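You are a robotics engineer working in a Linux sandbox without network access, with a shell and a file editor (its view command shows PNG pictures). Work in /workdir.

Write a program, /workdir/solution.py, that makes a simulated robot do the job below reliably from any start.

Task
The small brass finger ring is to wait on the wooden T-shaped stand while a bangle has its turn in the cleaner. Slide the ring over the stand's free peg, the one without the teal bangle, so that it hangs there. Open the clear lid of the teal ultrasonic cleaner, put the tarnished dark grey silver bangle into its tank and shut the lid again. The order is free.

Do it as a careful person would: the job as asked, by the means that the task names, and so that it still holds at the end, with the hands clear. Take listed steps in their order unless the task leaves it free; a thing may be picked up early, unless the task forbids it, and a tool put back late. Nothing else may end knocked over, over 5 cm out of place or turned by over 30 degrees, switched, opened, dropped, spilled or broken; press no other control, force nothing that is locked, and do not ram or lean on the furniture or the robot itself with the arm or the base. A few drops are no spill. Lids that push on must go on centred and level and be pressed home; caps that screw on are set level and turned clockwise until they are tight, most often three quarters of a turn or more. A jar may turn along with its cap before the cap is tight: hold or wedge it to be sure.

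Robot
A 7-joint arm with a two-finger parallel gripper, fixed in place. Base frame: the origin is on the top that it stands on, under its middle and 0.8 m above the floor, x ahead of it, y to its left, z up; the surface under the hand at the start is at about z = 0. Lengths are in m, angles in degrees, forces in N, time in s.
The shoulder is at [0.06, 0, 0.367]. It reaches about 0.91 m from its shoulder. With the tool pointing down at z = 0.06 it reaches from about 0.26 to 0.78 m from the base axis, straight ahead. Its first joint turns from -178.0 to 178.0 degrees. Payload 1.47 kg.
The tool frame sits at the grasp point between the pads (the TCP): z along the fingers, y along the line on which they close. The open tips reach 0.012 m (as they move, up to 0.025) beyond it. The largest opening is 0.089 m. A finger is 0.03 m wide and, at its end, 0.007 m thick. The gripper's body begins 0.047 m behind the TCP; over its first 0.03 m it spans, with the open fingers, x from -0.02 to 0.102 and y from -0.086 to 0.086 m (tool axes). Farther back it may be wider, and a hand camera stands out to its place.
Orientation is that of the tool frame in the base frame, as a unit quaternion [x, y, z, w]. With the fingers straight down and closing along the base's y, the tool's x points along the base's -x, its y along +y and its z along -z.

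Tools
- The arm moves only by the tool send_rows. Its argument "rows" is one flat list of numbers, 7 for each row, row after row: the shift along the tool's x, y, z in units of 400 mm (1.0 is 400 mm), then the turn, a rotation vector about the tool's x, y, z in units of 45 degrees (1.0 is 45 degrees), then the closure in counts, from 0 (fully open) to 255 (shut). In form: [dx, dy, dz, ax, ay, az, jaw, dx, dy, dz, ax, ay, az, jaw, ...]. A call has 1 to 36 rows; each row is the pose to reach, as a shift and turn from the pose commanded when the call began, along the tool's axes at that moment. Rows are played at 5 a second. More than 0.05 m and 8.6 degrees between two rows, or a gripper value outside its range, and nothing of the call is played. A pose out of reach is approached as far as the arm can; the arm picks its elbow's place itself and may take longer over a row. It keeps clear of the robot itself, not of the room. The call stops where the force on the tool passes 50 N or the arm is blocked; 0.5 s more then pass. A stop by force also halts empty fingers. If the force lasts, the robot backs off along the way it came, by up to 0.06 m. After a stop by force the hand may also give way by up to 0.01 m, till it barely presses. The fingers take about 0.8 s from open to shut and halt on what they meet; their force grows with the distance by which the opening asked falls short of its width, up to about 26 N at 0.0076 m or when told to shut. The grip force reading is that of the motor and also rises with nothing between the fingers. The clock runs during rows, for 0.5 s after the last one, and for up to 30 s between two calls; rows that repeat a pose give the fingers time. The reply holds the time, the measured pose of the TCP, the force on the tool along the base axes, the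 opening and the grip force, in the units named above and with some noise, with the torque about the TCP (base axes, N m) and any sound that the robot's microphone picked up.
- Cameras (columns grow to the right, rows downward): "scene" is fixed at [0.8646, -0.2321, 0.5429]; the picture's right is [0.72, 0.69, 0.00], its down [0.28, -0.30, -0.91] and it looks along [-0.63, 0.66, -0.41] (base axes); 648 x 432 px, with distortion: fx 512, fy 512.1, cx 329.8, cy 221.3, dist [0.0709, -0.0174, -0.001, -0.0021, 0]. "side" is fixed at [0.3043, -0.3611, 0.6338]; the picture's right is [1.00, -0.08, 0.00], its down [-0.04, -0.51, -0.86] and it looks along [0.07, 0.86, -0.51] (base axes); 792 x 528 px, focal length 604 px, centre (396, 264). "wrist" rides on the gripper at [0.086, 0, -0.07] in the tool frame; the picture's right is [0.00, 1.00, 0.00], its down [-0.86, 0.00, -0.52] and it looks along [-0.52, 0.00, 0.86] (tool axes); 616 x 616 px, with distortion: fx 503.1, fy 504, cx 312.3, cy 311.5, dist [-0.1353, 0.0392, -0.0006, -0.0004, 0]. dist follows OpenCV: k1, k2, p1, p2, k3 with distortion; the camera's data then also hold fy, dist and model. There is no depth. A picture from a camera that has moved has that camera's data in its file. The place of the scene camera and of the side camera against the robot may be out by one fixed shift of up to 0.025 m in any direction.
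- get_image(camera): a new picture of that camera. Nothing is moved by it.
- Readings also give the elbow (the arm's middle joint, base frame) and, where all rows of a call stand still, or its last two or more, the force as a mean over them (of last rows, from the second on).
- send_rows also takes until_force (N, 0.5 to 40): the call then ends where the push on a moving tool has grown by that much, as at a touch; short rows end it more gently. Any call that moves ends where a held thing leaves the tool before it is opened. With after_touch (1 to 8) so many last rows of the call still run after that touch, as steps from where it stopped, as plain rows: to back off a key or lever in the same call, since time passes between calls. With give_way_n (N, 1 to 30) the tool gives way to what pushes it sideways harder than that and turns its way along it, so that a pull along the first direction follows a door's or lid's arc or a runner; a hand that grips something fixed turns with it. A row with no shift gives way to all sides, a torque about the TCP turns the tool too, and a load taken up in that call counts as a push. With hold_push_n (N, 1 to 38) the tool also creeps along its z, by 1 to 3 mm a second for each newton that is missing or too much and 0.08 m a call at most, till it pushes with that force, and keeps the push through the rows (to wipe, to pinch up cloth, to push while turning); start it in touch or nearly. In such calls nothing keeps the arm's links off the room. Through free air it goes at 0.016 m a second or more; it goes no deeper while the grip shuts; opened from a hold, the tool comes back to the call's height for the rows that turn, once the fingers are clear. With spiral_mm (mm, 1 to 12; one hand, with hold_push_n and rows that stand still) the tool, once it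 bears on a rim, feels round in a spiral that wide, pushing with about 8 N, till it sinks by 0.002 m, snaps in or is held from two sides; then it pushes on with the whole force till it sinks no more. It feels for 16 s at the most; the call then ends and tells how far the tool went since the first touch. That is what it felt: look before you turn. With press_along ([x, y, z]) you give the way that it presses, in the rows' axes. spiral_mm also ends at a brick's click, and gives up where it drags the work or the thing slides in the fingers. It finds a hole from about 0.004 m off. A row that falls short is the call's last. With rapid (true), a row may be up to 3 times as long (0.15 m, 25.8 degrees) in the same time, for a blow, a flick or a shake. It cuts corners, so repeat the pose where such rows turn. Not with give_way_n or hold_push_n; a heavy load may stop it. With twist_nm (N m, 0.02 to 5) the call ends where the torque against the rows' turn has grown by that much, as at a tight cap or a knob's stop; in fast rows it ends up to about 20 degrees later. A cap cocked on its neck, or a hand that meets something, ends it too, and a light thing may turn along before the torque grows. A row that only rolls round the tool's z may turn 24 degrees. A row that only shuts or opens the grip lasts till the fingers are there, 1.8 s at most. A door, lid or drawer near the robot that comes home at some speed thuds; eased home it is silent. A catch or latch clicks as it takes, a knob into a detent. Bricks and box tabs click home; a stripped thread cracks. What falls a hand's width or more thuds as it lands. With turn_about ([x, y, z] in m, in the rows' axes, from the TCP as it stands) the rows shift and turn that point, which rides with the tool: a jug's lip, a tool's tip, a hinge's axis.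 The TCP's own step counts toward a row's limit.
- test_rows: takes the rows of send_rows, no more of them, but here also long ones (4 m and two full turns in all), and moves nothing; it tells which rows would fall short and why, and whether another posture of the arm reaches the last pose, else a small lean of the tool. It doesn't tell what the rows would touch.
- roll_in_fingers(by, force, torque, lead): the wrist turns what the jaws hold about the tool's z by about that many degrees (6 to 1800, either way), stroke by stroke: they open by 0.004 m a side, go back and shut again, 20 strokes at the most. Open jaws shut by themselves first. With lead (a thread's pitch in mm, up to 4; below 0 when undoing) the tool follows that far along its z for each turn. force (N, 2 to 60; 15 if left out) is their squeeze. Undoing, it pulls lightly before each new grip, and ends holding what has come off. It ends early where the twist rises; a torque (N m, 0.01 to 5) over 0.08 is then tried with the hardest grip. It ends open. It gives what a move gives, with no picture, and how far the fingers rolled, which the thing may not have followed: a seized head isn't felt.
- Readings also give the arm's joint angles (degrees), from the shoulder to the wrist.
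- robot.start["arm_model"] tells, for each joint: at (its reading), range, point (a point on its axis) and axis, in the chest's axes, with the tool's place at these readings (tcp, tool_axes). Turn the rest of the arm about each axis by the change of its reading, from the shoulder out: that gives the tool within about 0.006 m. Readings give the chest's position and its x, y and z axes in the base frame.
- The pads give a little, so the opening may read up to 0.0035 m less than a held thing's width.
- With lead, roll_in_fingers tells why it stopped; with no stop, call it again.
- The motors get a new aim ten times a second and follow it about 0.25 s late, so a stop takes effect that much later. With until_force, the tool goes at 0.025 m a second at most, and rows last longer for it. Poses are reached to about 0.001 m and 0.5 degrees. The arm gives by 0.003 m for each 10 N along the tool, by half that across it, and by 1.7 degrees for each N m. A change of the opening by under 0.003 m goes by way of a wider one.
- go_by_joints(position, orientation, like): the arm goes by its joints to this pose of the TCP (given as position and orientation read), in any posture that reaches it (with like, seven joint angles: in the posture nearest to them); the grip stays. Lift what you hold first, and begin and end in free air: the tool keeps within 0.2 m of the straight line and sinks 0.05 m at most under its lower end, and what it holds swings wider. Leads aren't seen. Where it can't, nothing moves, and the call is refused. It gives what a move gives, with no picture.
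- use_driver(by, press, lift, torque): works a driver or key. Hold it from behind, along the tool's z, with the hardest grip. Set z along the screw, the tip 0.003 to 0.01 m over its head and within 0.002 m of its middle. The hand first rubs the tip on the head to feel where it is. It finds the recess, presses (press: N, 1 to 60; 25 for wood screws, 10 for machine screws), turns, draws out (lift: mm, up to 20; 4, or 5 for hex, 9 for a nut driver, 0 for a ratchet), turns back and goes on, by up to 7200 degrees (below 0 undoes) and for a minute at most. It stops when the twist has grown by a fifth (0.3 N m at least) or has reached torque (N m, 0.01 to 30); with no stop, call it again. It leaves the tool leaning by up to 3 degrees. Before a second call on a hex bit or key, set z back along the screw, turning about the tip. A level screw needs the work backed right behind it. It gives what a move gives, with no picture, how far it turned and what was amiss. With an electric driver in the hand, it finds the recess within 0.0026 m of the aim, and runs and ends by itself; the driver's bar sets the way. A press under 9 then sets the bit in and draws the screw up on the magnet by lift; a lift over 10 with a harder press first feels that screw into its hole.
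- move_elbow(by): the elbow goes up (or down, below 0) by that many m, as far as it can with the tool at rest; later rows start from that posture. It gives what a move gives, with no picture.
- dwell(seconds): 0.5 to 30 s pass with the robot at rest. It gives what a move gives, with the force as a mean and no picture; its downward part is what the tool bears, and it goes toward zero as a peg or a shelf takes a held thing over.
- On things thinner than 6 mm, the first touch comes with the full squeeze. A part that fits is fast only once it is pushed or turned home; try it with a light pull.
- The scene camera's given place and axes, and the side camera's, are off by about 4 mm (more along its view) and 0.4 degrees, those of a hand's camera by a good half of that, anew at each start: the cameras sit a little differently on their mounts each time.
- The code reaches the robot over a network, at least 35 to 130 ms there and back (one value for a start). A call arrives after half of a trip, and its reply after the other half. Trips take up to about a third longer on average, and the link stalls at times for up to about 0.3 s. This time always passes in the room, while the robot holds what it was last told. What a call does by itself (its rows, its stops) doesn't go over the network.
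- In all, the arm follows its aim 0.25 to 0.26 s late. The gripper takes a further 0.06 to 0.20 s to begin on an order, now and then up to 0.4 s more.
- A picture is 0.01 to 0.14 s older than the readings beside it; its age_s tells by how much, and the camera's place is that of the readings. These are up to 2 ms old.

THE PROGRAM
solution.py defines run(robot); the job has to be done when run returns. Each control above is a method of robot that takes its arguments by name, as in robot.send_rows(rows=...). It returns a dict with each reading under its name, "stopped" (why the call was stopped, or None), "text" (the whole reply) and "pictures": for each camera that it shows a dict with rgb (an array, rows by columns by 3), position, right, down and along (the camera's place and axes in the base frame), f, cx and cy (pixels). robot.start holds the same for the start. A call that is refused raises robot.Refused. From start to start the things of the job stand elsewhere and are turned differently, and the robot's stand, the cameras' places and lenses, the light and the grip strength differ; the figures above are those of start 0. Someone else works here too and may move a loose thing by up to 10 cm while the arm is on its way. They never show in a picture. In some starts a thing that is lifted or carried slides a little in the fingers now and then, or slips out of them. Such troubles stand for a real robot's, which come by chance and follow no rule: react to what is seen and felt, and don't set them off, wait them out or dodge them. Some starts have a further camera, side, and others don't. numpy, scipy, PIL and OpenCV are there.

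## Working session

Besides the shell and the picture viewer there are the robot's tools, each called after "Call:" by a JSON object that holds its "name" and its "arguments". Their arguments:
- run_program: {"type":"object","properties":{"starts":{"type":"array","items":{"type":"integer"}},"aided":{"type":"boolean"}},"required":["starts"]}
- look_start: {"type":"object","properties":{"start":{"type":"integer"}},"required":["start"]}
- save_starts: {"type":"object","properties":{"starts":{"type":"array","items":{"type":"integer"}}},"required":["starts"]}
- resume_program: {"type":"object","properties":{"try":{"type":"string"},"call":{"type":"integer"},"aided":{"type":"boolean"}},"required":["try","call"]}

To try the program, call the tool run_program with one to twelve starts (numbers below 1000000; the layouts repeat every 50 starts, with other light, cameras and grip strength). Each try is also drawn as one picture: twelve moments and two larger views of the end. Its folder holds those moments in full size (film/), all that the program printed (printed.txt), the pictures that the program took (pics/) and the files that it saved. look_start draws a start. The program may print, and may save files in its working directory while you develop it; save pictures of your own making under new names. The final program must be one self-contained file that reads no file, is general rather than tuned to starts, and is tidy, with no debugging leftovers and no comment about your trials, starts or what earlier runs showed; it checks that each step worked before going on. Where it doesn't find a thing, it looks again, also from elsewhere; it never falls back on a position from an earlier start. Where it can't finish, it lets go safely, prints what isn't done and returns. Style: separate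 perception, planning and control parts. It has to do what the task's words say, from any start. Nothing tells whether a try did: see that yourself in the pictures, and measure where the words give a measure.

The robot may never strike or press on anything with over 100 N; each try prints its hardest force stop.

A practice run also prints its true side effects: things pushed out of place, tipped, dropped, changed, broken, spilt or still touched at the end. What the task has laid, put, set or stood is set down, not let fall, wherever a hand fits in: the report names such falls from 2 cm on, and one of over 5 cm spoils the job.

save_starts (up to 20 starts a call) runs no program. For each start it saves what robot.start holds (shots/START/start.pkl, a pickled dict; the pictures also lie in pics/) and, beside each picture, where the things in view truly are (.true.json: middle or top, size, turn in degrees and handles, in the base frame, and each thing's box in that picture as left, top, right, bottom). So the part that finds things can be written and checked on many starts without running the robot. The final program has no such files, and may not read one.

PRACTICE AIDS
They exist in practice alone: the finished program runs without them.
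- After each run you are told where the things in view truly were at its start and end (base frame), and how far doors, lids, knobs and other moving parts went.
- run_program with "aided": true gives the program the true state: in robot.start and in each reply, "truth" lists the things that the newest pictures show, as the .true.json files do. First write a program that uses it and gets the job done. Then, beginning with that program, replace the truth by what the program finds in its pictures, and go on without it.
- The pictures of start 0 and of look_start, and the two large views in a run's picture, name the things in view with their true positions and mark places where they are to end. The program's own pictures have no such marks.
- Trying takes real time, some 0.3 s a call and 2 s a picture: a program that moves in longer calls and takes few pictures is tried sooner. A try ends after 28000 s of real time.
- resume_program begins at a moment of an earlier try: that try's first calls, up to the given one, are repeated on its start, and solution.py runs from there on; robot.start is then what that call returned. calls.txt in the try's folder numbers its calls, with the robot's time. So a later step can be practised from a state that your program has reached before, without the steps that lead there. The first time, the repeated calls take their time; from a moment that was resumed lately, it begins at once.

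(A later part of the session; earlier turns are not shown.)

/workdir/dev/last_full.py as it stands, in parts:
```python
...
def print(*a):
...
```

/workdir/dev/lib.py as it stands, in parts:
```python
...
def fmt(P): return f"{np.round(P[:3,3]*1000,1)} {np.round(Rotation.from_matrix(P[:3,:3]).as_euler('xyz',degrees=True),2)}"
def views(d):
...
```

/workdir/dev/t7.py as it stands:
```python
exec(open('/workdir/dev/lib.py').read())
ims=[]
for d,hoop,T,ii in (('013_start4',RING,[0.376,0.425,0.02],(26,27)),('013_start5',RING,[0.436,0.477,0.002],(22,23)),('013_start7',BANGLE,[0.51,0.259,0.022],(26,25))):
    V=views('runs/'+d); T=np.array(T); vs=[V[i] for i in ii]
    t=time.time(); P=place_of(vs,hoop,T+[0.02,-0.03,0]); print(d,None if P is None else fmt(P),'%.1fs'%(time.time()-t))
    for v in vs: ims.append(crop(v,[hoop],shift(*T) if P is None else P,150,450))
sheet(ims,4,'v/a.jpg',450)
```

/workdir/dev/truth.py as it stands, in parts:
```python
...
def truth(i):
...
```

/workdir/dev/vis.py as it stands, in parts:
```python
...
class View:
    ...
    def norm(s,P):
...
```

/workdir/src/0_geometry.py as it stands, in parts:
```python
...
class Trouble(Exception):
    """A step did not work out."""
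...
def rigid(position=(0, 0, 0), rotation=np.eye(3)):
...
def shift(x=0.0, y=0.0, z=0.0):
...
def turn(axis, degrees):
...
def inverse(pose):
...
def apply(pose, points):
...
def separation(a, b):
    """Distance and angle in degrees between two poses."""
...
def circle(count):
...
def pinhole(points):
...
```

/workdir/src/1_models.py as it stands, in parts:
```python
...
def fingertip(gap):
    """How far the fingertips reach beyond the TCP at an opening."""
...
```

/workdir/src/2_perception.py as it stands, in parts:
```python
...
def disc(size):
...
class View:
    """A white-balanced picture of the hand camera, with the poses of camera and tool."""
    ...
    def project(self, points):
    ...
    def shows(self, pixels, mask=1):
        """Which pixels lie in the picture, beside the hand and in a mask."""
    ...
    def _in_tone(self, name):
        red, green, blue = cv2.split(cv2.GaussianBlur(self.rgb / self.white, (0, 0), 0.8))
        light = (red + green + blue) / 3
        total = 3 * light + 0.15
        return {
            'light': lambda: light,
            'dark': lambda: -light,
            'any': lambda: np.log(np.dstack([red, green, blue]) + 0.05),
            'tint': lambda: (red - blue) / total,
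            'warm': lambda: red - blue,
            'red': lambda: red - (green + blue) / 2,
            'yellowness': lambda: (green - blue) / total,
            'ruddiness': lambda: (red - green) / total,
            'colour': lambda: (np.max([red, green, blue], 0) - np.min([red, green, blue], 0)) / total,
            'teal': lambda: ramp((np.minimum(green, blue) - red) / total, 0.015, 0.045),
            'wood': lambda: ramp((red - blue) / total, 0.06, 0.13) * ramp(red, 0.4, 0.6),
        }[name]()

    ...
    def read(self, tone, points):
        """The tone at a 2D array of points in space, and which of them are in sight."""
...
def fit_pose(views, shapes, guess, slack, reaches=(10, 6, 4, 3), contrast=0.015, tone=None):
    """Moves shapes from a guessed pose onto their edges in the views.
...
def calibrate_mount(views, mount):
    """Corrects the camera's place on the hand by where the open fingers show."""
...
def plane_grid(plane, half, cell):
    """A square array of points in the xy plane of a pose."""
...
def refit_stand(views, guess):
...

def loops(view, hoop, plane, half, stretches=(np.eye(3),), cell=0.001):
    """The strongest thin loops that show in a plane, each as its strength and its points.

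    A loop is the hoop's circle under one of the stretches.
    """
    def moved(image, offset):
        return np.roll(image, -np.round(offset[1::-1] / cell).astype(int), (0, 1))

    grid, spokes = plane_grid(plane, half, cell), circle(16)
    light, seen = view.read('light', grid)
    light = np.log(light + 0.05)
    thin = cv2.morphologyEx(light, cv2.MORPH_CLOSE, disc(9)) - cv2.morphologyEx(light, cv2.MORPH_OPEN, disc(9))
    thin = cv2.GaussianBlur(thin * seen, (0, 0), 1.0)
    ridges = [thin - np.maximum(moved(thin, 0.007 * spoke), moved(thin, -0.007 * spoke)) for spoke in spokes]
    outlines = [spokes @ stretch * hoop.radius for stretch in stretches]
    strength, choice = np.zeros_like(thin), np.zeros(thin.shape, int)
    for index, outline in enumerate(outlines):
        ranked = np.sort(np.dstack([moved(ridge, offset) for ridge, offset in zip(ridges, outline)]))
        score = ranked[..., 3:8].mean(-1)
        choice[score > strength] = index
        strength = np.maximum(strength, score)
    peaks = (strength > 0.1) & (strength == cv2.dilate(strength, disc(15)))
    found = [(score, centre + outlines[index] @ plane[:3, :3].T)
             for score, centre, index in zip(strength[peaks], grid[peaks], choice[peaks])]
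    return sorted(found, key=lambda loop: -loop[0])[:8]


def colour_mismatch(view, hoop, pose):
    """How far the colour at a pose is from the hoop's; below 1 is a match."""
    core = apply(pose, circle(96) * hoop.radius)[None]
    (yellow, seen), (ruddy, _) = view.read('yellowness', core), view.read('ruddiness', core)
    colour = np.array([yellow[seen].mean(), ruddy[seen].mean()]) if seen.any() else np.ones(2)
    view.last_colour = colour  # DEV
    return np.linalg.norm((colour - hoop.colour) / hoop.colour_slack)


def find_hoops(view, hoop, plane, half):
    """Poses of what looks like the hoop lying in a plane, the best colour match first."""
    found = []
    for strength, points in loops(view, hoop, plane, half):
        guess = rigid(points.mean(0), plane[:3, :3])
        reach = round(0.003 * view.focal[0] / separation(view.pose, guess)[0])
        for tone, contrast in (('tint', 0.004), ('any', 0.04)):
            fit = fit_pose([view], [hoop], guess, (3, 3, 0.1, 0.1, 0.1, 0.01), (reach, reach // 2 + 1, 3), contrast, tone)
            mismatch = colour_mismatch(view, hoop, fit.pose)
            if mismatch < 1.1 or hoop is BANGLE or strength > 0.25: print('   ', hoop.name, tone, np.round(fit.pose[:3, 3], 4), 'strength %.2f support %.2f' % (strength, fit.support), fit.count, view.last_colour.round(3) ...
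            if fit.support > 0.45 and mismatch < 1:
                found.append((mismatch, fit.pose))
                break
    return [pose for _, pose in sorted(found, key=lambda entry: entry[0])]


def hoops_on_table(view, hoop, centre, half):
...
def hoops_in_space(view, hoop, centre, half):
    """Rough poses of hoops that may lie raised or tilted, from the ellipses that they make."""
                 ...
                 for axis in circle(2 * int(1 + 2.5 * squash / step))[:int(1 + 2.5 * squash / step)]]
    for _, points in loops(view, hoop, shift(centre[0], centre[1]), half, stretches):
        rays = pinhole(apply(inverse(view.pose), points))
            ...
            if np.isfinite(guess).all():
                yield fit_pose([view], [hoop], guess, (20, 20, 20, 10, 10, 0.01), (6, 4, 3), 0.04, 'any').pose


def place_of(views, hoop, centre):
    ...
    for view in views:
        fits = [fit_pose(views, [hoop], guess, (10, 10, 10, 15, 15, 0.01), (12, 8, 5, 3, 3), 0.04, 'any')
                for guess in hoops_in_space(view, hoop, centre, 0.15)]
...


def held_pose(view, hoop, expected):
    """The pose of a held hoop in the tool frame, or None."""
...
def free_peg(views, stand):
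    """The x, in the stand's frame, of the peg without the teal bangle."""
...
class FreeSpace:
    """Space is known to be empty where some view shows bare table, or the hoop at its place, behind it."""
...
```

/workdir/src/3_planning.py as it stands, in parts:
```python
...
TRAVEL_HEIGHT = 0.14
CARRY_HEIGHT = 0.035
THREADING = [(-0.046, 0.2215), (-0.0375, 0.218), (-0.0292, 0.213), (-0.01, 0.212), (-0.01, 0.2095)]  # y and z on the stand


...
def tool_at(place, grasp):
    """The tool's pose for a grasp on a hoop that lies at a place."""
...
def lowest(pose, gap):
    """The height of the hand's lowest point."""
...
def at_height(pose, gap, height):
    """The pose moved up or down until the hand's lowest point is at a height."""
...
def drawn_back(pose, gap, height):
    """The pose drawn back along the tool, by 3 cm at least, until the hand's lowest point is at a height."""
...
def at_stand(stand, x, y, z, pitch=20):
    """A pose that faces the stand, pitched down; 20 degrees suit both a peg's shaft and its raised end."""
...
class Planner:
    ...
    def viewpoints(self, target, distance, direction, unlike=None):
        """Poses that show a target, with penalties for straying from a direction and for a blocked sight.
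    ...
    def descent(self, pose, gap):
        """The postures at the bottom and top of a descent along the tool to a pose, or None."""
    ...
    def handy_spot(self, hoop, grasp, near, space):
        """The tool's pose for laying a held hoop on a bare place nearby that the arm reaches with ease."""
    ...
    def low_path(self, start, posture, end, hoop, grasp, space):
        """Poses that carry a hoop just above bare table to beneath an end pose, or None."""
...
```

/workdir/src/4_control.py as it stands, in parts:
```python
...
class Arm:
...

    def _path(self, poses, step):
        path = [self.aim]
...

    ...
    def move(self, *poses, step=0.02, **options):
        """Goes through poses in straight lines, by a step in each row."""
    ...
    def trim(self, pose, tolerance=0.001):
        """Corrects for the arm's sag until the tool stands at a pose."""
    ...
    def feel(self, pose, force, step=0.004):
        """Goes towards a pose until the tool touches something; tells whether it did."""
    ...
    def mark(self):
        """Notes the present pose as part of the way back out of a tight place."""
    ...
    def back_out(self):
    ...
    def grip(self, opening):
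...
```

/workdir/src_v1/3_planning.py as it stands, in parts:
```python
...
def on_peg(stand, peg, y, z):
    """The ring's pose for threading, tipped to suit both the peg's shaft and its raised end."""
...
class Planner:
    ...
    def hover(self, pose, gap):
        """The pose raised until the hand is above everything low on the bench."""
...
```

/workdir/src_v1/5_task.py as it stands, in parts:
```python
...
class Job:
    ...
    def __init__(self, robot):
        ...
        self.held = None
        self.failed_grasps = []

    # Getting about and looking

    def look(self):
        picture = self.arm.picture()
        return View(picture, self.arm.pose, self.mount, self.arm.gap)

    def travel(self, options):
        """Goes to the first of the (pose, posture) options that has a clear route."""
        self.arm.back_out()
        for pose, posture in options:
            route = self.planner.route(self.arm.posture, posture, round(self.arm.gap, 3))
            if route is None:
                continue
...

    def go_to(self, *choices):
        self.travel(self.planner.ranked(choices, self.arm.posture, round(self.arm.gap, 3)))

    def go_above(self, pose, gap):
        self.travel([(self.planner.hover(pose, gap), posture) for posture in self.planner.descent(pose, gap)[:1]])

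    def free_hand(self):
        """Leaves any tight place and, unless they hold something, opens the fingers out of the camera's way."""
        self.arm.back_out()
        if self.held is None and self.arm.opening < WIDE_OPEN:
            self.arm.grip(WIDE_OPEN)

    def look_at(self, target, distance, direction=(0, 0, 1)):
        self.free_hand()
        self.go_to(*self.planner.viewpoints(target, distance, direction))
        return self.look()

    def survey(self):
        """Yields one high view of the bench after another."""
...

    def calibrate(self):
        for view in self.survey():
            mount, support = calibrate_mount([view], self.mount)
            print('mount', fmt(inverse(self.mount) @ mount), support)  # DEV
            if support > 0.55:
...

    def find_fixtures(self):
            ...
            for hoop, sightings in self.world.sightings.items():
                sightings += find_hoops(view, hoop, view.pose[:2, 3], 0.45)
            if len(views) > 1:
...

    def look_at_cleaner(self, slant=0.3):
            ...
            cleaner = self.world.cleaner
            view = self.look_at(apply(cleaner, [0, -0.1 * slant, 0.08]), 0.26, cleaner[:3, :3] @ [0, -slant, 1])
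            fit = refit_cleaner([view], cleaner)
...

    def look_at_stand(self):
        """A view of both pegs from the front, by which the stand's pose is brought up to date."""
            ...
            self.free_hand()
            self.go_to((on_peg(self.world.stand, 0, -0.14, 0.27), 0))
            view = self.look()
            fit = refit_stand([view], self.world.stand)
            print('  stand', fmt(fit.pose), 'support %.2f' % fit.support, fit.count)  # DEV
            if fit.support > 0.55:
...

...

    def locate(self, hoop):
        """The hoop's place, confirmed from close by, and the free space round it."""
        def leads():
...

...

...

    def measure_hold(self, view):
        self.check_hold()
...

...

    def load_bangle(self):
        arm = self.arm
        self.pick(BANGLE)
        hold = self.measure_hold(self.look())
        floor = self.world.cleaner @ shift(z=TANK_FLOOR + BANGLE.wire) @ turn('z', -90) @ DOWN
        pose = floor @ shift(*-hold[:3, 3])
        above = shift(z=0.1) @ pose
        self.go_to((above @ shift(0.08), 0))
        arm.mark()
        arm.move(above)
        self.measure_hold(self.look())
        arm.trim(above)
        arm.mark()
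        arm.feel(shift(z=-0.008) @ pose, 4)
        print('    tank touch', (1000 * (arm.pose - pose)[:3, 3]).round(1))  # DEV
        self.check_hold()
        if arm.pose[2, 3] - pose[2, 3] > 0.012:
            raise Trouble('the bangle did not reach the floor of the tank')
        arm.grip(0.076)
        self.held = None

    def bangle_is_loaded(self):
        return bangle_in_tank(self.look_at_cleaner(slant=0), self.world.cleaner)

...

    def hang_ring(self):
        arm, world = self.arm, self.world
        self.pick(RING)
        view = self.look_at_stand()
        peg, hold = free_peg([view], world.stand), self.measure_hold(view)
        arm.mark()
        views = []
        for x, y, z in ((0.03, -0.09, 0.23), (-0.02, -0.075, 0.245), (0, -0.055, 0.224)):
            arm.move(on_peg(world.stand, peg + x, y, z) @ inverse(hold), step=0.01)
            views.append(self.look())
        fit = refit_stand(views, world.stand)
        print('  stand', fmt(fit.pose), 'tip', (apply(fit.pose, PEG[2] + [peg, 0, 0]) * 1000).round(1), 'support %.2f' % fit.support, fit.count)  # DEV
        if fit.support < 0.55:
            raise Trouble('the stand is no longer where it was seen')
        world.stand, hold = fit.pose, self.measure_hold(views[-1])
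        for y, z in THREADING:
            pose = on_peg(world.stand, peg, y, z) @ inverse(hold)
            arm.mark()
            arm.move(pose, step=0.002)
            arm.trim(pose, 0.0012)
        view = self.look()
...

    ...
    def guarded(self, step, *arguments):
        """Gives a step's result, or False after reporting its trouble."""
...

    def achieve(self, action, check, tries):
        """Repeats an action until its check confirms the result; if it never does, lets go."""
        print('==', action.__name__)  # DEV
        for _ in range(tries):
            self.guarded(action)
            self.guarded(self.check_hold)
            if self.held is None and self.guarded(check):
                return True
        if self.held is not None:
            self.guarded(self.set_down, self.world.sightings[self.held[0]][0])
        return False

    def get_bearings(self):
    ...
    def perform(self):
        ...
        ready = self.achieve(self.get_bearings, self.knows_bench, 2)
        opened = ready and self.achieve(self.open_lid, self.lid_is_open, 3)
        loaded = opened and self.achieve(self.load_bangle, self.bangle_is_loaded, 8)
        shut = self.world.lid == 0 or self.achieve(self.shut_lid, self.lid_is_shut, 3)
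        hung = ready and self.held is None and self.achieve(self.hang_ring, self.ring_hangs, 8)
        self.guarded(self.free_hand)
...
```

View /workdir/v/a.jpg

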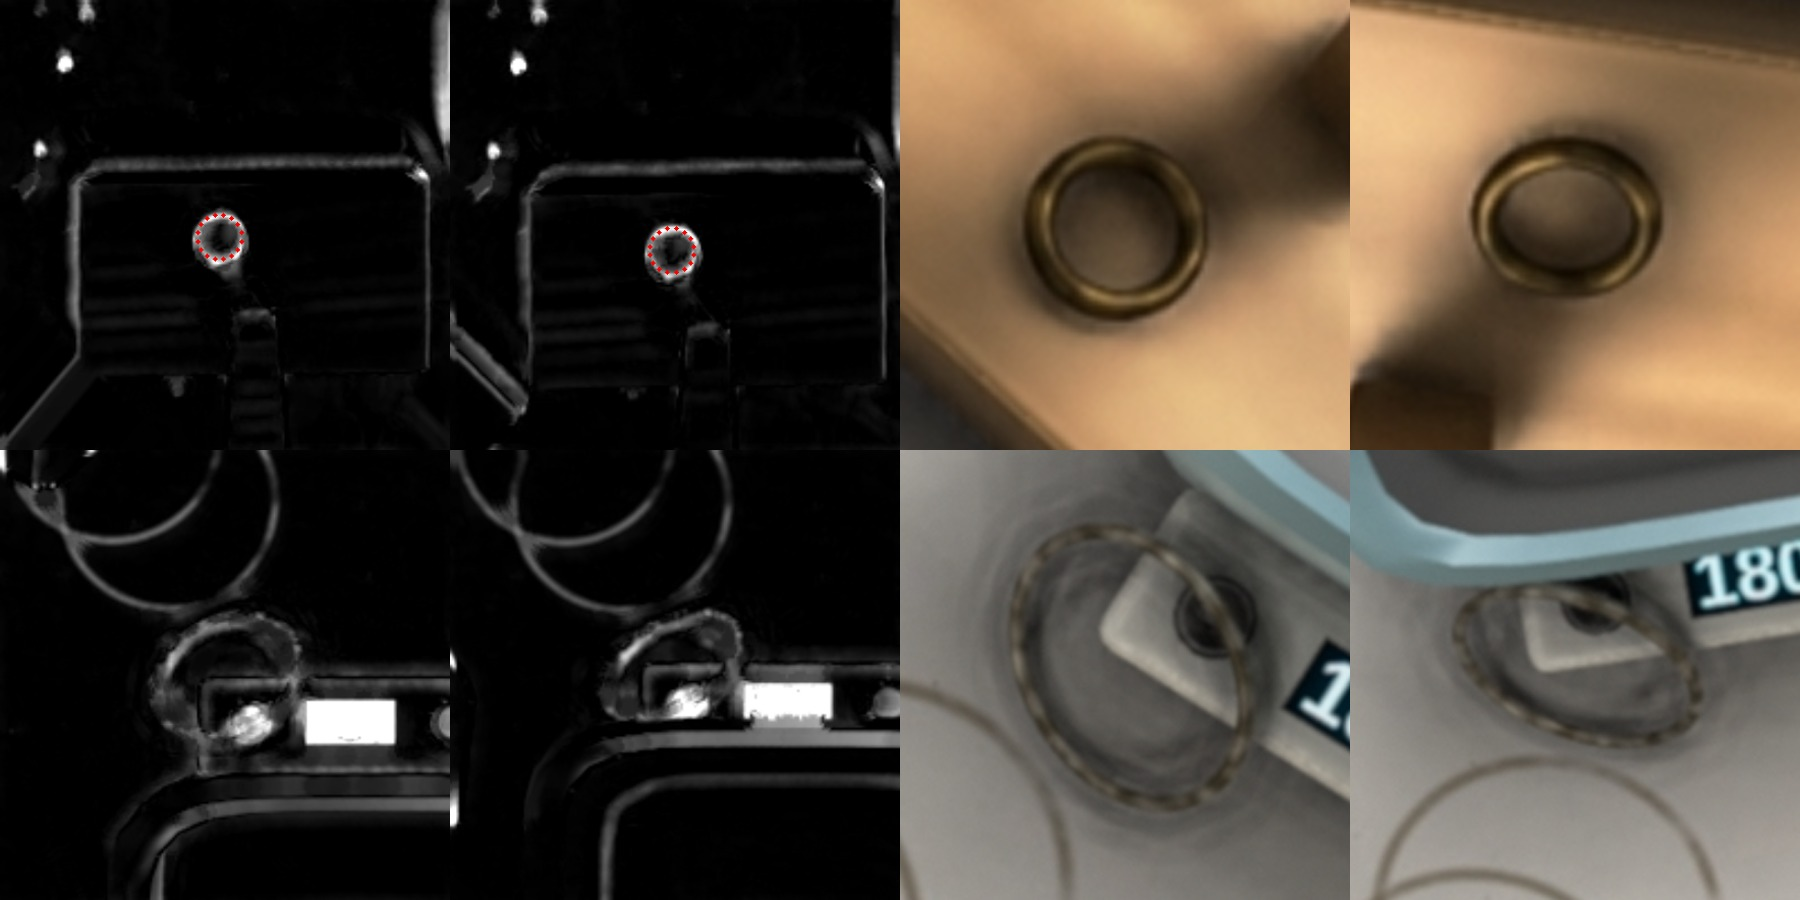

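```bash
cd /workdir && cat > dev/ed.py <<'E'
def edit(p,*pairs):
    p='/workdir/src/'+p; s=open(p).read()
    for a,b in pairs:
        assert s.count(a)==1,(p,a,s.count(a))
        s=s.replace(a,b)
    open(p,'w').write(s)
def between(p,a,b,new):
    p='/workdir/src/'+p; s=open(p).read(); i=s.index(a); j=s.index(b,i) if b else len(s)
    open(p,'w').write(s[:i]+new+s[j:])
E
python - <<'E'
exec(open('/workdir/dev/ed.py').read())
p='2_perception.py'
edit(p,("def loops(view, hoop, plane, half, stretches=(np.eye(3),), cell=0.001):","def loops(view, hoop, plane, half, tone='shade', stretches=(np.eye(3),), cell=0.001):"),
("""    light, seen = view.read('light', grid)
    light = np.log(light + 0.05)
    thin = cv2.morphologyEx(light, cv2.MORPH_CLOSE, disc(9)) - cv2.morphologyEx(light, cv2.MORPH_OPEN, disc(9))
""","""    image, seen = view.read(tone, grid)
    thin = cv2.morphologyEx(image, cv2.MORPH_CLOSE, disc(9)) - cv2.morphologyEx(image, cv2.MORPH_OPEN, disc(9))
"""),
("""            'tint': lambda: (red - blue) / total,
""","""            'shade': lambda: np.log(light + 0.05),
            'tint': lambda: 10 * (red - blue) / total,
"""),
("""        for tone, contrast in (('tint', 0.004), ('any', 0.04)):
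            fit = fit_pose([view], [hoop], guess, (3, 3, 0.1, 0.1, 0.1, 0.01), (reach, reach // 2 + 1, 3), contrast, tone)
            mismatch = colour_mismatch(view, hoop, fit.pose)
            if mismatch < 1.1 or hoop is BANGLE or strength > 0.25: print('   ', hoop.name, tone, np.round(fit.pose[:3, 3], 4), 'strength %.2f support %.2f' % (strength, fit.support), fit.count, view.last_colour.round(3), 'mismatch %.2f' % mismatch)  # DEV
            if fit.support > 0.45 and mismatch < 1:
                found.append((mismatch, fit.pose))
                break
""","""        fit = fit_pose([view], [hoop], guess, (3, 3, 0.1, 0.1, 0.1, 0.01), (reach, reach // 2 + 1, 3), 0.04)
        mismatch = colour_mismatch(view, hoop, fit.pose)
        if mismatch < 1.1 or hoop is BANGLE or strength > 0.25: print('   ', hoop.name, np.round(fit.pose[:3, 3], 4), 'strength %.2f support %.2f' % (strength, fit.support), fit.count, view.last_colour.round(3), 'mismatch %.2f' % mismatch)  # DEV
        if fit.support > 0.45 and mismatch < 1:
            found.append((mismatch, fit.pose))
"""),
("    for strength, points in loops(view, hoop, plane, half):\n","    for strength, points in loops(view, hoop, plane, half) + loops(view, hoop, plane, half, 'tint'):\n"),
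("loops(view, hoop, shift(centre[0], centre[1]), half, stretches):","loops(view, hoop, shift(centre[0], centre[1]), half, TONE, stretches):"),
("(20, 20, 20, 10, 10, 0.01), (6, 4, 3), 0.04, 'any').pose","(20, 20, 20, 10, 10, 0.01), (6, 4, 3), 0.04).pose"),
("(12, 8, 5, 3, 3), 0.04, 'any')","(12, 8, 5, 3, 3), 0.04)"))
E
sed -i "s/^ims=\[\]/ims=[]; TONE='tint'/" dev/t7.py; python dev/t7.py
```

```text
    ring [0.374  0.4317 0.002 ] strength 0.40 support 0.82 96 [0.141 0.084] mismatch 0.30
    ring [0.374  0.4317 0.002 ] strength 0.70 support 0.80 96 [0.141 0.084] mismatch 0.30
    ring [0.3752 0.4364 0.002 ] strength 0.38 support 0.51 96 [0.14  0.084] mismatch 0.29
    ring [0.3752 0.4364 0.002 ] strength 0.63 support 0.51 96 [0.14  0.084] mismatch 0.29
    loose ring [375.1 427.3  12.1] [46.8   6.8   3.01] support 0.62 192 mismatch 0.17
013_start4 [375.1 427.3  12.1] [46.8   6.8   3.01] 1.7s
    ring [0.4354 0.4775 0.002 ] strength 0.59 support 1.00 96 [0.112 0.061] mismatch 0.15
    ring [0.4354 0.4775 0.002 ] strength 1.32 support 1.00 96 [0.112 0.061] mismatch 0.15
    loose ring [435.8 477.3  -2.5] [ 6.63 -1.57 -0.09] support 0.61 192 mismatch 0.18
    loose ring [435.8 477.3  -3.7] [12.    9.65  0.99] support 0.57 192 mismatch 0.21
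013_start5 None 2.5s
    loose bangle [509.4 259.3  18.3] [ 34.43 -20.8   -4.06] support 0.88 192 mismatch 0.70
013_start7 [509.4 259.3  18.3] [ 34.43 -20.8   -4.06] 17.5s
```

```bash
cd /workdir && python - <<'E'
exec(open('/workdir/dev/ed.py').read())
p='2_perception.py'
between(p,'def hoops_in_space(','def held_pose(','''def ellipse_stretches(hoop):
    """The stretches of a hoop's circle that raising and tilting it can bring about."""
    step = 0.003 / hoop.radius
    stretches = []
    for scale, squash in itertools.product(np.arange(1, 1.55, 0.8 * step), np.arange(0, 0.7, step)):
        count = int(1 + 2.5 * squash / step)
        stretches += [scale * (np.eye(3) - squash * np.outer(axis, axis)) for axis in circle(2 * count)[:count]]
    return stretches


def hoops_in_space(views, hoop, centre):
    """Rough poses of hoops that may lie raised or tilted, from the ellipses that they make in two views."""
    eyes = np.array([view.pose[:3, 3] for view in views])
    table, stretches = shift(centre[0], centre[1]), ellipse_stretches(hoop)
    for pair in itertools.product(*[loops(view, hoop, table, 0.15, 'tint', stretches) for view in views]):
        rays = np.array([points.mean(0) for _, points in pair]) - eyes
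        lengths = np.linalg.lstsq(rays.T * [1, -1], eyes[1] - eyes[0], rcond=None)[0]
        nearest = eyes + rays * lengths[:, None]
        if np.linalg.norm(nearest[0] - nearest[1]) < 0.004:
            yield shift(*nearest.mean(0))
            for view, (_, points) in zip(views, pair):
                flat = pinhole(apply(inverse(view.pose), points))
                for tilt in cv2.solvePnPGeneric(circle(16) * hoop.radius, flat, np.eye(3), None, flags=cv2.SOLVEPNP_IPPE)[1]:
                    yield rigid(nearest.mean(0), view.pose[:3, :3] @ cv2.Rodrigues(np.nan_to_num(tilt))[0])


def place_of(views, hoop, centre):
    """The hoop's pose, with its axis upwards, from two views, or None."""
    first, second = [hoops_on_table(view, hoop, centre, 0.2) for view in views]
    for one, other in itertools.product(first, second):
        if separation(one, other)[0] < 0.0025:
            return one
    fits = [fit_pose(views, [hoop], guess, (3, 3, 3, 10, 10, 0.01), (6, 4, 3, 3), 0.04)
            for guess in hoops_in_space(views, hoop, centre)]
    for pose, support, count in sorted(fits, key=lambda fit: -fit.support):
        if support > 0.4: print('    loose', hoop.name, fmt(pose), 'support %.2f' % support, count, 'mismatch %.2f' % colour_mismatch(views[0], hoop, pose))  # DEV
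        if support > 0.55 and count > 120 and -0.003 < pose[2, 3] < 0.12 and colour_mismatch(views[0], hoop, pose) < 1:
            return pose if pose[2, 2] > 0 else pose @ DOWN
    return next(iter(second + first), None)


''')
E
python dev/t7.py | grep -v "^    ring"
cat > dev/t9.py <<'E'
exec(open('/workdir/dev/lib.py').read())
R={}
for d in sorted(glob.glob('runs/013_*')):
    V=views(d); t=truth(int(d.split('start')[1]))
    for hoop,T in ((RING,t['ring']),(BANGLE,t['bangle'])):
        row=[]
        for i,v in enumerate(V[1:11]):
            if v.shows(v.project(T+circle(8)*hoop.radius)).all():
                s=[]
                for tone in ('shade','tint'):
                    Ls=loops(v,hoop,shift(*T),0.1,tone); g=[a for a,p in Ls if np.linalg.norm(p.mean(0)-T)<0.006]
                    s.append('%.2f'%(g[0] if g else 0))
                row.append('%.2f:'%np.linalg.norm(v.pose[:3,3]-T)+'/'.join(s))
        print(d[-6:],hoop.name[:4],' '.join(row))
E
python dev/t9.py; grep -h "tank \[" runs/013*/dev.txt | head -12
```

```text
    loose ring [375.7 424.2  19.6] [-2.43  1.72 -0.04] support 0.61 192 mismatch 0.18
013_start4 [375.7 424.2  19.6] [-2.43  1.72 -0.04] 2.3s
013_start5 [435.4 477.5   2. ] [ 0. -0.  0.] 2.3s
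    loose bangle [509.4 259.4  18.5] [ 34.46 -20.83  -4.1 ] support 0.89 192 mismatch 0.70
013_start7 [509.4 259.4  18.5] [ 34.46 -20.83  -4.1 ] 33.5s
start1 ring 0.53:0.37/1.06 0.32:0.42/1.55 0.35:0.44/1.49 0.24:0.56/1.69 0.30:0.45/1.60
start1 bang 0.56:0.39/0.21 0.30:0.53/0.32 0.30:0.65/0.35 0.16:0.60/0.38 0.13:0.45/0.40 0.24:0.00/0.00
start2 ring 0.56:0.47/1.01
start2 bang 0.53:0.55/0.21 0.30:0.72/0.29 0.30:0.82/0.33 0.16:0.79/0.36 0.13:0.49/0.39 0.24:0.00/0.00
start3 ring 0.54:0.43/0.88 0.32:0.75/1.55 0.36:0.74/1.16 0.24:0.85/1.83
start3 bang 0.54:0.42/0.27 0.30:0.62/0.41 0.30:0.71/0.38 0.16:0.72/0.51 0.13:0.53/0.49 0.24:0.00/0.00
start4 ring 0.56:0.37/1.03 0.54:0.30/1.05 0.39:0.39/1.39
start4 bang 0.54:0.43/0.22 0.30:0.60/0.31 0.30:0.76/0.33 0.16:0.72/0.38 0.13:0.45/0.38 0.24:0.00/0.00
start5 ring 0.61:0.31/1.06 0.54:0.33/1.05 0.34:0.49/1.59 0.34:0.66/1.55
start5 bang 0.53:0.34/0.29 0.30:0.48/0.43 0.30:0.54/0.36 0.16:0.61/0.52 0.12:0.51/0.53 0.23:0.00/0.00
start6 ring 0.57:0.27/1.07 0.36:0.40/1.68 0.36:0.37/1.67
start6 bang 0.64:0.32/0.24 0.30:0.38/0.35 0.30:0.38/0.36 0.16:0.58/0.49 0.33:0.00/0.00
start7 ring 0.58:0.31/0.72 0.54:0.22/0.70 0.60:0.21/0.71
start7 bang 0.52:0.31/0.19 0.36:0.38/0.34 0.46:0.15/0.12 0.36:0.36/0.33 0.30:0.35/0.31 0.30:0.41/0.31 0.16:0.49/0.43
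start8 ring 0.54:0.37/1.07 0.53:0.39/1.07 0.39:0.46/1.22 0.28:0.45/1.43 0.33:0.27/0.68
start8 bang 0.54:0.50/0.22 0.30:0.66/0.36 0.30:0.74/0.39 0.16:0.74/0.48 0.13:0.50/0.46 0.24:0.00/0.00
    tank []
    tank [(0.25, array([-1.,  1., -0.]))]
    tank [(0.2800000011920929, array([-0., -0.,  0.]))]
    tank [(0.25999999046325684, array([ 1., -1., -0.]))]
    tank []
    tank [(0.25999999046325684, array([-2.,  1., -0.]))]
    tank [(0.28999999165534973, array([-0.,  0., -0.]))]
    tank [(0.25999999046325684, array([1., 0., 0.]))]
    tank []
    tank []
    tank []
    tank []
```

```bash
cd /workdir && python - <<'E'
exec(open('/workdir/dev/ed.py').read())
p='2_perception.py'
between(p,'def loops(','def colour_mismatch(','''def loops(view, hoop, plane, half, tones=('shade', 'tint'), stretches=(np.eye(3),), cell=0.001):
    """The strongest thin loops that show in a plane, each as its strength and its points.

    A loop is the hoop's circle under one of the stretches.
    """
    def moved(image, offset):
        return np.roll(image, -np.round(offset[1::-1] / cell).astype(int), (0, 1))

    grid, spokes = plane_grid(plane, half, cell), circle(16)
    outlines = [spokes @ stretch * hoop.radius for stretch in stretches]
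    strength, choice = np.zeros(grid.shape[:2], np.float32), np.zeros(grid.shape[:2], int)
    for tone in tones:
        image, seen = view.read(tone, grid)
        thin = cv2.morphologyEx(image, cv2.MORPH_CLOSE, disc(9)) - cv2.morphologyEx(image, cv2.MORPH_OPEN, disc(9))
        thin = cv2.GaussianBlur(thin * seen, (0, 0), 1.0)
        ridges = [thin - np.maximum(moved(thin, 0.007 * spoke), moved(thin, -0.007 * spoke)) for spoke in spokes]
        for index, outline in enumerate(outlines):
            score = np.sort(np.dstack([moved(ridge, offset) for ridge, offset in zip(ridges, outline)]))[..., 3:8].mean(-1)
            choice[score > strength] = index
            strength = np.maximum(strength, score)
    peaks = (strength > 0.1) & (strength == cv2.dilate(strength, disc(15)))
    found = [(score, centre + outlines[index] @ plane[:3, :3].T)
             for score, centre, index in zip(strength[peaks], grid[peaks], choice[peaks])]
    return sorted(found, key=lambda loop: -loop[0])[:8]


''')
edit(p,(" + loops(view, hoop, plane, half, 'tint'):",":"),("0.15, 'tint', stretches)","0.15, ['tint'], stretches)"),
("            return pose if pose[2, 2] > 0 else pose @ DOWN\n",
"""            sunk = hoop.wire - apply(pose, circle(16) * hoop.radius)[:, 2].min()
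            return shift(z=max(0, sunk)) @ (pose if pose[2, 2] > 0 else pose @ DOWN)
"""))
p='5_task.py'
edit(p,("        self.failed_grasps = []\n","        self.failed_grasps = []\n        self.views = collections.deque(maxlen=20)\n"),
("""        return View(picture, self.arm.pose, self.mount, self.arm.gap)

""","""        self.views.append(View(picture, self.arm.pose, self.mount, self.arm.gap))
        return self.views[-1]

    def get_clear(self):
        \"\"\"Leaves any tight place and rises above everything low on the bench.\"\"\"
        arm = self.arm
        arm.back_out()
        if lowest(arm.aim, arm.span) < TRAVEL_HEIGHT - 0.02:
            arm.move(at_height(arm.aim, arm.span, TRAVEL_HEIGHT), step=0.03)

"""),
("""        self.arm.back_out()
        for pose, posture in options:
            route = self.planner.route(self.arm.posture, posture, round(self.arm.gap, 3))
""","""        self.get_clear()
        for pose, posture in options:
            route = self.planner.route(self.arm.posture, posture, self.arm.span)
"""),
("self.arm.posture, round(self.arm.gap, 3)))","self.arm.posture, self.arm.span))"),
("""        self.travel([(self.planner.hover(pose, gap), posture) for posture in self.planner.descent(pose, gap)[:1]])
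""","""        self.travel([(drawn_back(pose, gap, TRAVEL_HEIGHT), self.planner.descent(pose, gap)[1])])
"""),
('''        """Leaves any tight place and, unless they hold something, opens the fingers out of the camera's way."""
        self.arm.back_out()
''','''        """Gets clear and, unless they hold something, opens the fingers out of the camera's way."""
        self.get_clear()
'''),
("""    def look_at(self, target, distance, direction=(0, 0, 1)):
        self.free_hand()
        self.go_to(*self.planner.viewpoints(target, distance, direction))
""","""    def look_at(self, target, distance, direction=(0, 0, 1), unlike=None):
        self.free_hand()
        self.go_to(*self.planner.viewpoints(target, distance, direction, unlike))
"""),
("""            mount, support = calibrate_mount([view], self.mount)
""","""            mount, support = calibrate_mount([self.views.pop()], self.mount)
"""),("""    def calibrate(self):
        for view in self.survey():""","""    def calibrate(self):
        for _ in self.survey():"""),
("sightings += find_hoops(view, hoop, view.pose[:2, 3], 0.45)","sightings += hoops_on_table(view, hoop, view.pose[:2, 3], 0.45)"),
("apply(cleaner, [0, -0.1 * slant, 0.08]), 0.26,","apply(cleaner, [0, -0.1 * slant, 0.1]), 0.24,"),
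("on_peg(self.world.stand, 0, -0.14, 0.27)","at_stand(self.world.stand, 0, -0.13, 0.26)"))
between(p,'    def locate(','    def measure_hold(','''    def leads(self, hoop):
        """Where to look for a hoop: where it was seen, where high views show it, and round about."""
        sightings = self.world.sightings[hoop][:3]
        yield from sightings
        for view in self.survey():
            yield from hoops_on_table(view, hoop, view.pose[:2, 3], 0.45)
        for last in sightings[:1]:
            yield from (shift(*0.15 * spoke) @ last for spoke in circle(6))

    def inspect(self, hoop, lead):
        """Two near views of a spot from different sides, and the hoop's place if they show it."""
        above = self.look_at(lead[:3, 3], 0.3)
        spot = next(iter(hoops_on_table(above, hoop, lead[:2, 3], 0.2)), lead)[:3, 3]
        aside = self.look_at(spot, 0.3, self.world.cleaner[:3, :3] @ [0, -0.5, 1], unlike=above)
        return [above, aside], place_of([above, aside], hoop, spot)

    def locate(self, hoop):
        """The hoop's place, confirmed from close by, and the free space round it."""
        for lead in self.leads(hoop):
            views, place = self.guarded(self.inspect, hoop, lead) or (None, None)
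            if place is not None:
                self.world.sightings[hoop] = [place]
                return place, FreeSpace(views, hoop, place)
        raise Trouble(f'the {hoop.name} is not in sight')

    def grasp(self, hoop, place, grasp):
        """Comes down on the hoop, looking again on the way, closes on it and lifts it a little."""
        arm = self.arm
        self.go_above(tool_at(place, grasp), grasp.opening)
        arm.grip(grasp.opening)
        arm.mark()
        for back in (0.05, 0.01):
            if arm.feel(tool_at(place, grasp) @ shift(z=-back), 5):
                raise Trouble(f'the hand met something above the {hoop.name}')
            seen = find_hoops(self.look(), hoop, place, 0.07)
            if not seen or separation(seen[0], place)[0] > 0.01:
                raise Trouble(f'the {hoop.name} is no longer where it was seen')
            place = seen[0]
        pose = tool_at(place, grasp)
        arm.trim(pose @ shift(z=-0.01))
        growth = fingertip(grasp.width) - fingertip(grasp.opening)
        arm.feel(pose @ shift(z=growth + 0.004), 3, step=0.002)
        depth = (inverse(pose) @ arm.pose)[2, 3]
        print('    touch', (1000 * (inverse(pose) @ arm.pose)[:3, 3]).round(1), 'growth %.4f' % growth)  # DEV
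        if depth < growth - 0.002:
            raise Trouble(f'the fingertips landed on something beside the {hoop.name}')
        if growth > 0.0015:
            arm.move(arm.pose @ shift(z=0.0012 - growth))
        arm.grip(max(grasp.width - SQUEEZE, 0))
        print('    gripped', arm.gap, arm.squeeze, (1000 * (inverse(pose) @ arm.pose)[:3, 3]).round(1))  # DEV
        if not self.holds(grasp):
            arm.grip(grasp.opening)
            raise Trouble(f'the fingers missed the {hoop.name}')
        self.held = hoop, grasp._replace(hold=shift(z=-(inverse(pose) @ arm.pose)[2, 3]) @ grasp.hold)
        arm.move(drawn_back(pose, grasp.width, CARRY_HEIGHT), step=0.01)
        arm.trail.clear()
        self.check_hold()

    def holds(self, grasp):
        return abs(self.arm.gap - grasp.width) < 0.003 and self.arm.squeeze > 3

    def check_hold(self):
        """Notes a hoop that has left the fingers as lying under them."""
        if self.held is not None and not self.holds(self.held[1]):
            hoop, self.held = self.held[0], None
            self.world.sightings[hoop] = [shift(*apply(self.arm.pose, [0, 0, 0.04])[:2])]
            raise Trouble(f'the {hoop.name} slipped out of the fingers')

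    def carry_beneath(self, pose):
        """Takes a hoop that is held low to beneath a pose, if a way over bare table is known; tells whether it is."""
        arm, (hoop, grasp) = self.arm, self.held
        low = lowest(arm.aim, grasp.width) < TRAVEL_HEIGHT - 0.03
        space = FreeSpace(self.views, hoop, self.world.sightings[hoop][0])
        path = low and self.planner.low_path(arm.aim, arm.posture, pose, hoop, grasp, space)
        if path:
            arm.move(*path, step=0.04)
        return bool(path)

    def lay_down(self):
        """Sets the held hoop down on a bare place that is easy to reach."""
        arm, (hoop, grasp) = self.arm, self.held
        arm.back_out()
        pose = self.planner.handy_spot(hoop, grasp, arm.aim, FreeSpace(self.views))
        if not self.carry_beneath(pose):
            self.go_above(pose, grasp.opening)
        arm.mark()
        arm.feel(shift(z=-0.008) @ pose, 3)
        arm.grip(grasp.opening)
        self.held = None
        self.world.sightings[hoop] = [shift(*(pose @ grasp.hold)[:3, 3])]

    def pick(self, hoop, goal):
        """Ends with the hoop held level across its middle; an awkward one is first laid elsewhere."""
        for _ in range(3):
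            place, space = self.locate(hoop)
            grasp = self.planner.grasp(hoop, place, goal, space, self.failed_grasps)
            try:
                self.grasp(hoop, place, grasp)
            finally:
                self.failed_grasps += [] if self.held else [(place, grasp)]
            if grasp.square:
                return
            self.lay_down()
        raise Trouble(f'the {hoop.name} cannot be taken level')

''')
between(p,'    def load_bangle(','    def bangle_is_loaded(','''    def load_bangle(self):
        arm = self.arm
        floor = self.world.cleaner @ shift(z=TANK_FLOOR + BANGLE.wire) @ turn('z', -90) @ DOWN
        before = floor @ shift(0.145, 0, -0.115)
        self.pick(BANGLE, before)
        self.carry_beneath(before)
        pose = floor @ shift(*-self.measure_hold(self.look())[:3, 3])
        self.go_to((before, 0))
        arm.mark()
        arm.move(shift(z=0.085) @ pose, step=0.04)
        arm.mark()
        pose = floor @ shift(*-self.measure_hold(self.look())[:3, 3])
        arm.feel(shift(z=-0.008) @ pose, 4)
        print('    tank touch', (1000 * (arm.pose - pose)[:3, 3]).round(1))  # DEV
        self.check_hold()
        if arm.pose[2, 3] - pose[2, 3] > 0.012:
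            raise Trouble('the bangle did not reach the floor of the tank')
        arm.grip(0.076)
        self.held = None

''')
between(p,'    def hang_ring(','        view = self.look()\n        fit = refit_stand([view], world.stand)\n        ring','''    def hang_ring(self):
        arm, world = self.arm, self.world
        front = self.look_at_stand()
        peg = free_peg([front], world.stand)
        before = at_stand(world.stand, 0.01, -0.17, 0.1, pitch=90)
        self.pick(RING, before)
        self.carry_beneath(before)
        self.go_to((at_stand(world.stand, peg, -0.075, 0.228) @ inverse(self.held[1].hold), 0))
        near = self.look()
        fit, hold = refit_stand([front, near], world.stand), self.measure_hold(near)
        print('  stand', fmt(fit.pose), 'tip', (apply(fit.pose, PEG[2] + [peg, 0, 0]) * 1000).round(1), 'support %.2f' % fit.support, fit.count)  # DEV
        if fit.support < 0.55:
            raise Trouble('the stand is no longer where it was seen')
        world.stand = fit.pose
        for y, z in THREADING:
            pose = at_stand(world.stand, peg, y, z) @ inverse(hold)
            arm.mark()
            arm.move(pose, step=max(0.003, separation(arm.aim, pose)[0] / 4))
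            arm.trim(pose, 0.0015)
''')
edit(p,("""            self.guarded(self.check_hold)
            if self.held is None and self.guarded(check):
                return True
        if self.held is not None:
            self.guarded(self.set_down, self.world.sightings[self.held[0]][0])
        return False
""","""            if self.empty_hand() and self.guarded(check):
                return True
        return False
"""),
('''        """Repeats an action until its check confirms the result; if it never does, lets go."""
        print('==', action.__name__)  # DEV
        for _ in range(tries):
''','''        """Repeats an action, each time from an empty hand, until its check confirms the result."""
        print('==', action.__name__)  # DEV
        for _ in range(tries):
            if self.held is not None:
                break
'''),
("    def achieve(","""    def empty_hand(self):
        \"\"\"Lays down whatever a failed step has left in the fingers; tells whether they are empty.\"\"\"
        for _ in range(3):
            self.guarded(self.check_hold)
            if self.held is not None:
                self.guarded(self.lay_down)
        return self.held is None

    def achieve("""),
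("ready and self.held is None and self.achieve","ready and self.achieve"))
edit('4_control.py',("    def _path(self","""    @property
    def span(self):
        \"\"\"The gap between the fingers, rounded for planning.\"\"\"
        return round(self.gap, 3)

    def _path(self"""))
edit('3_planning.py',("CARRY_HEIGHT = 0.035\n","CARRY_HEIGHT = 0.035\nSQUEEZE = 0.004\n"))
E
dev/build.sh
```

```text
(no output)
```

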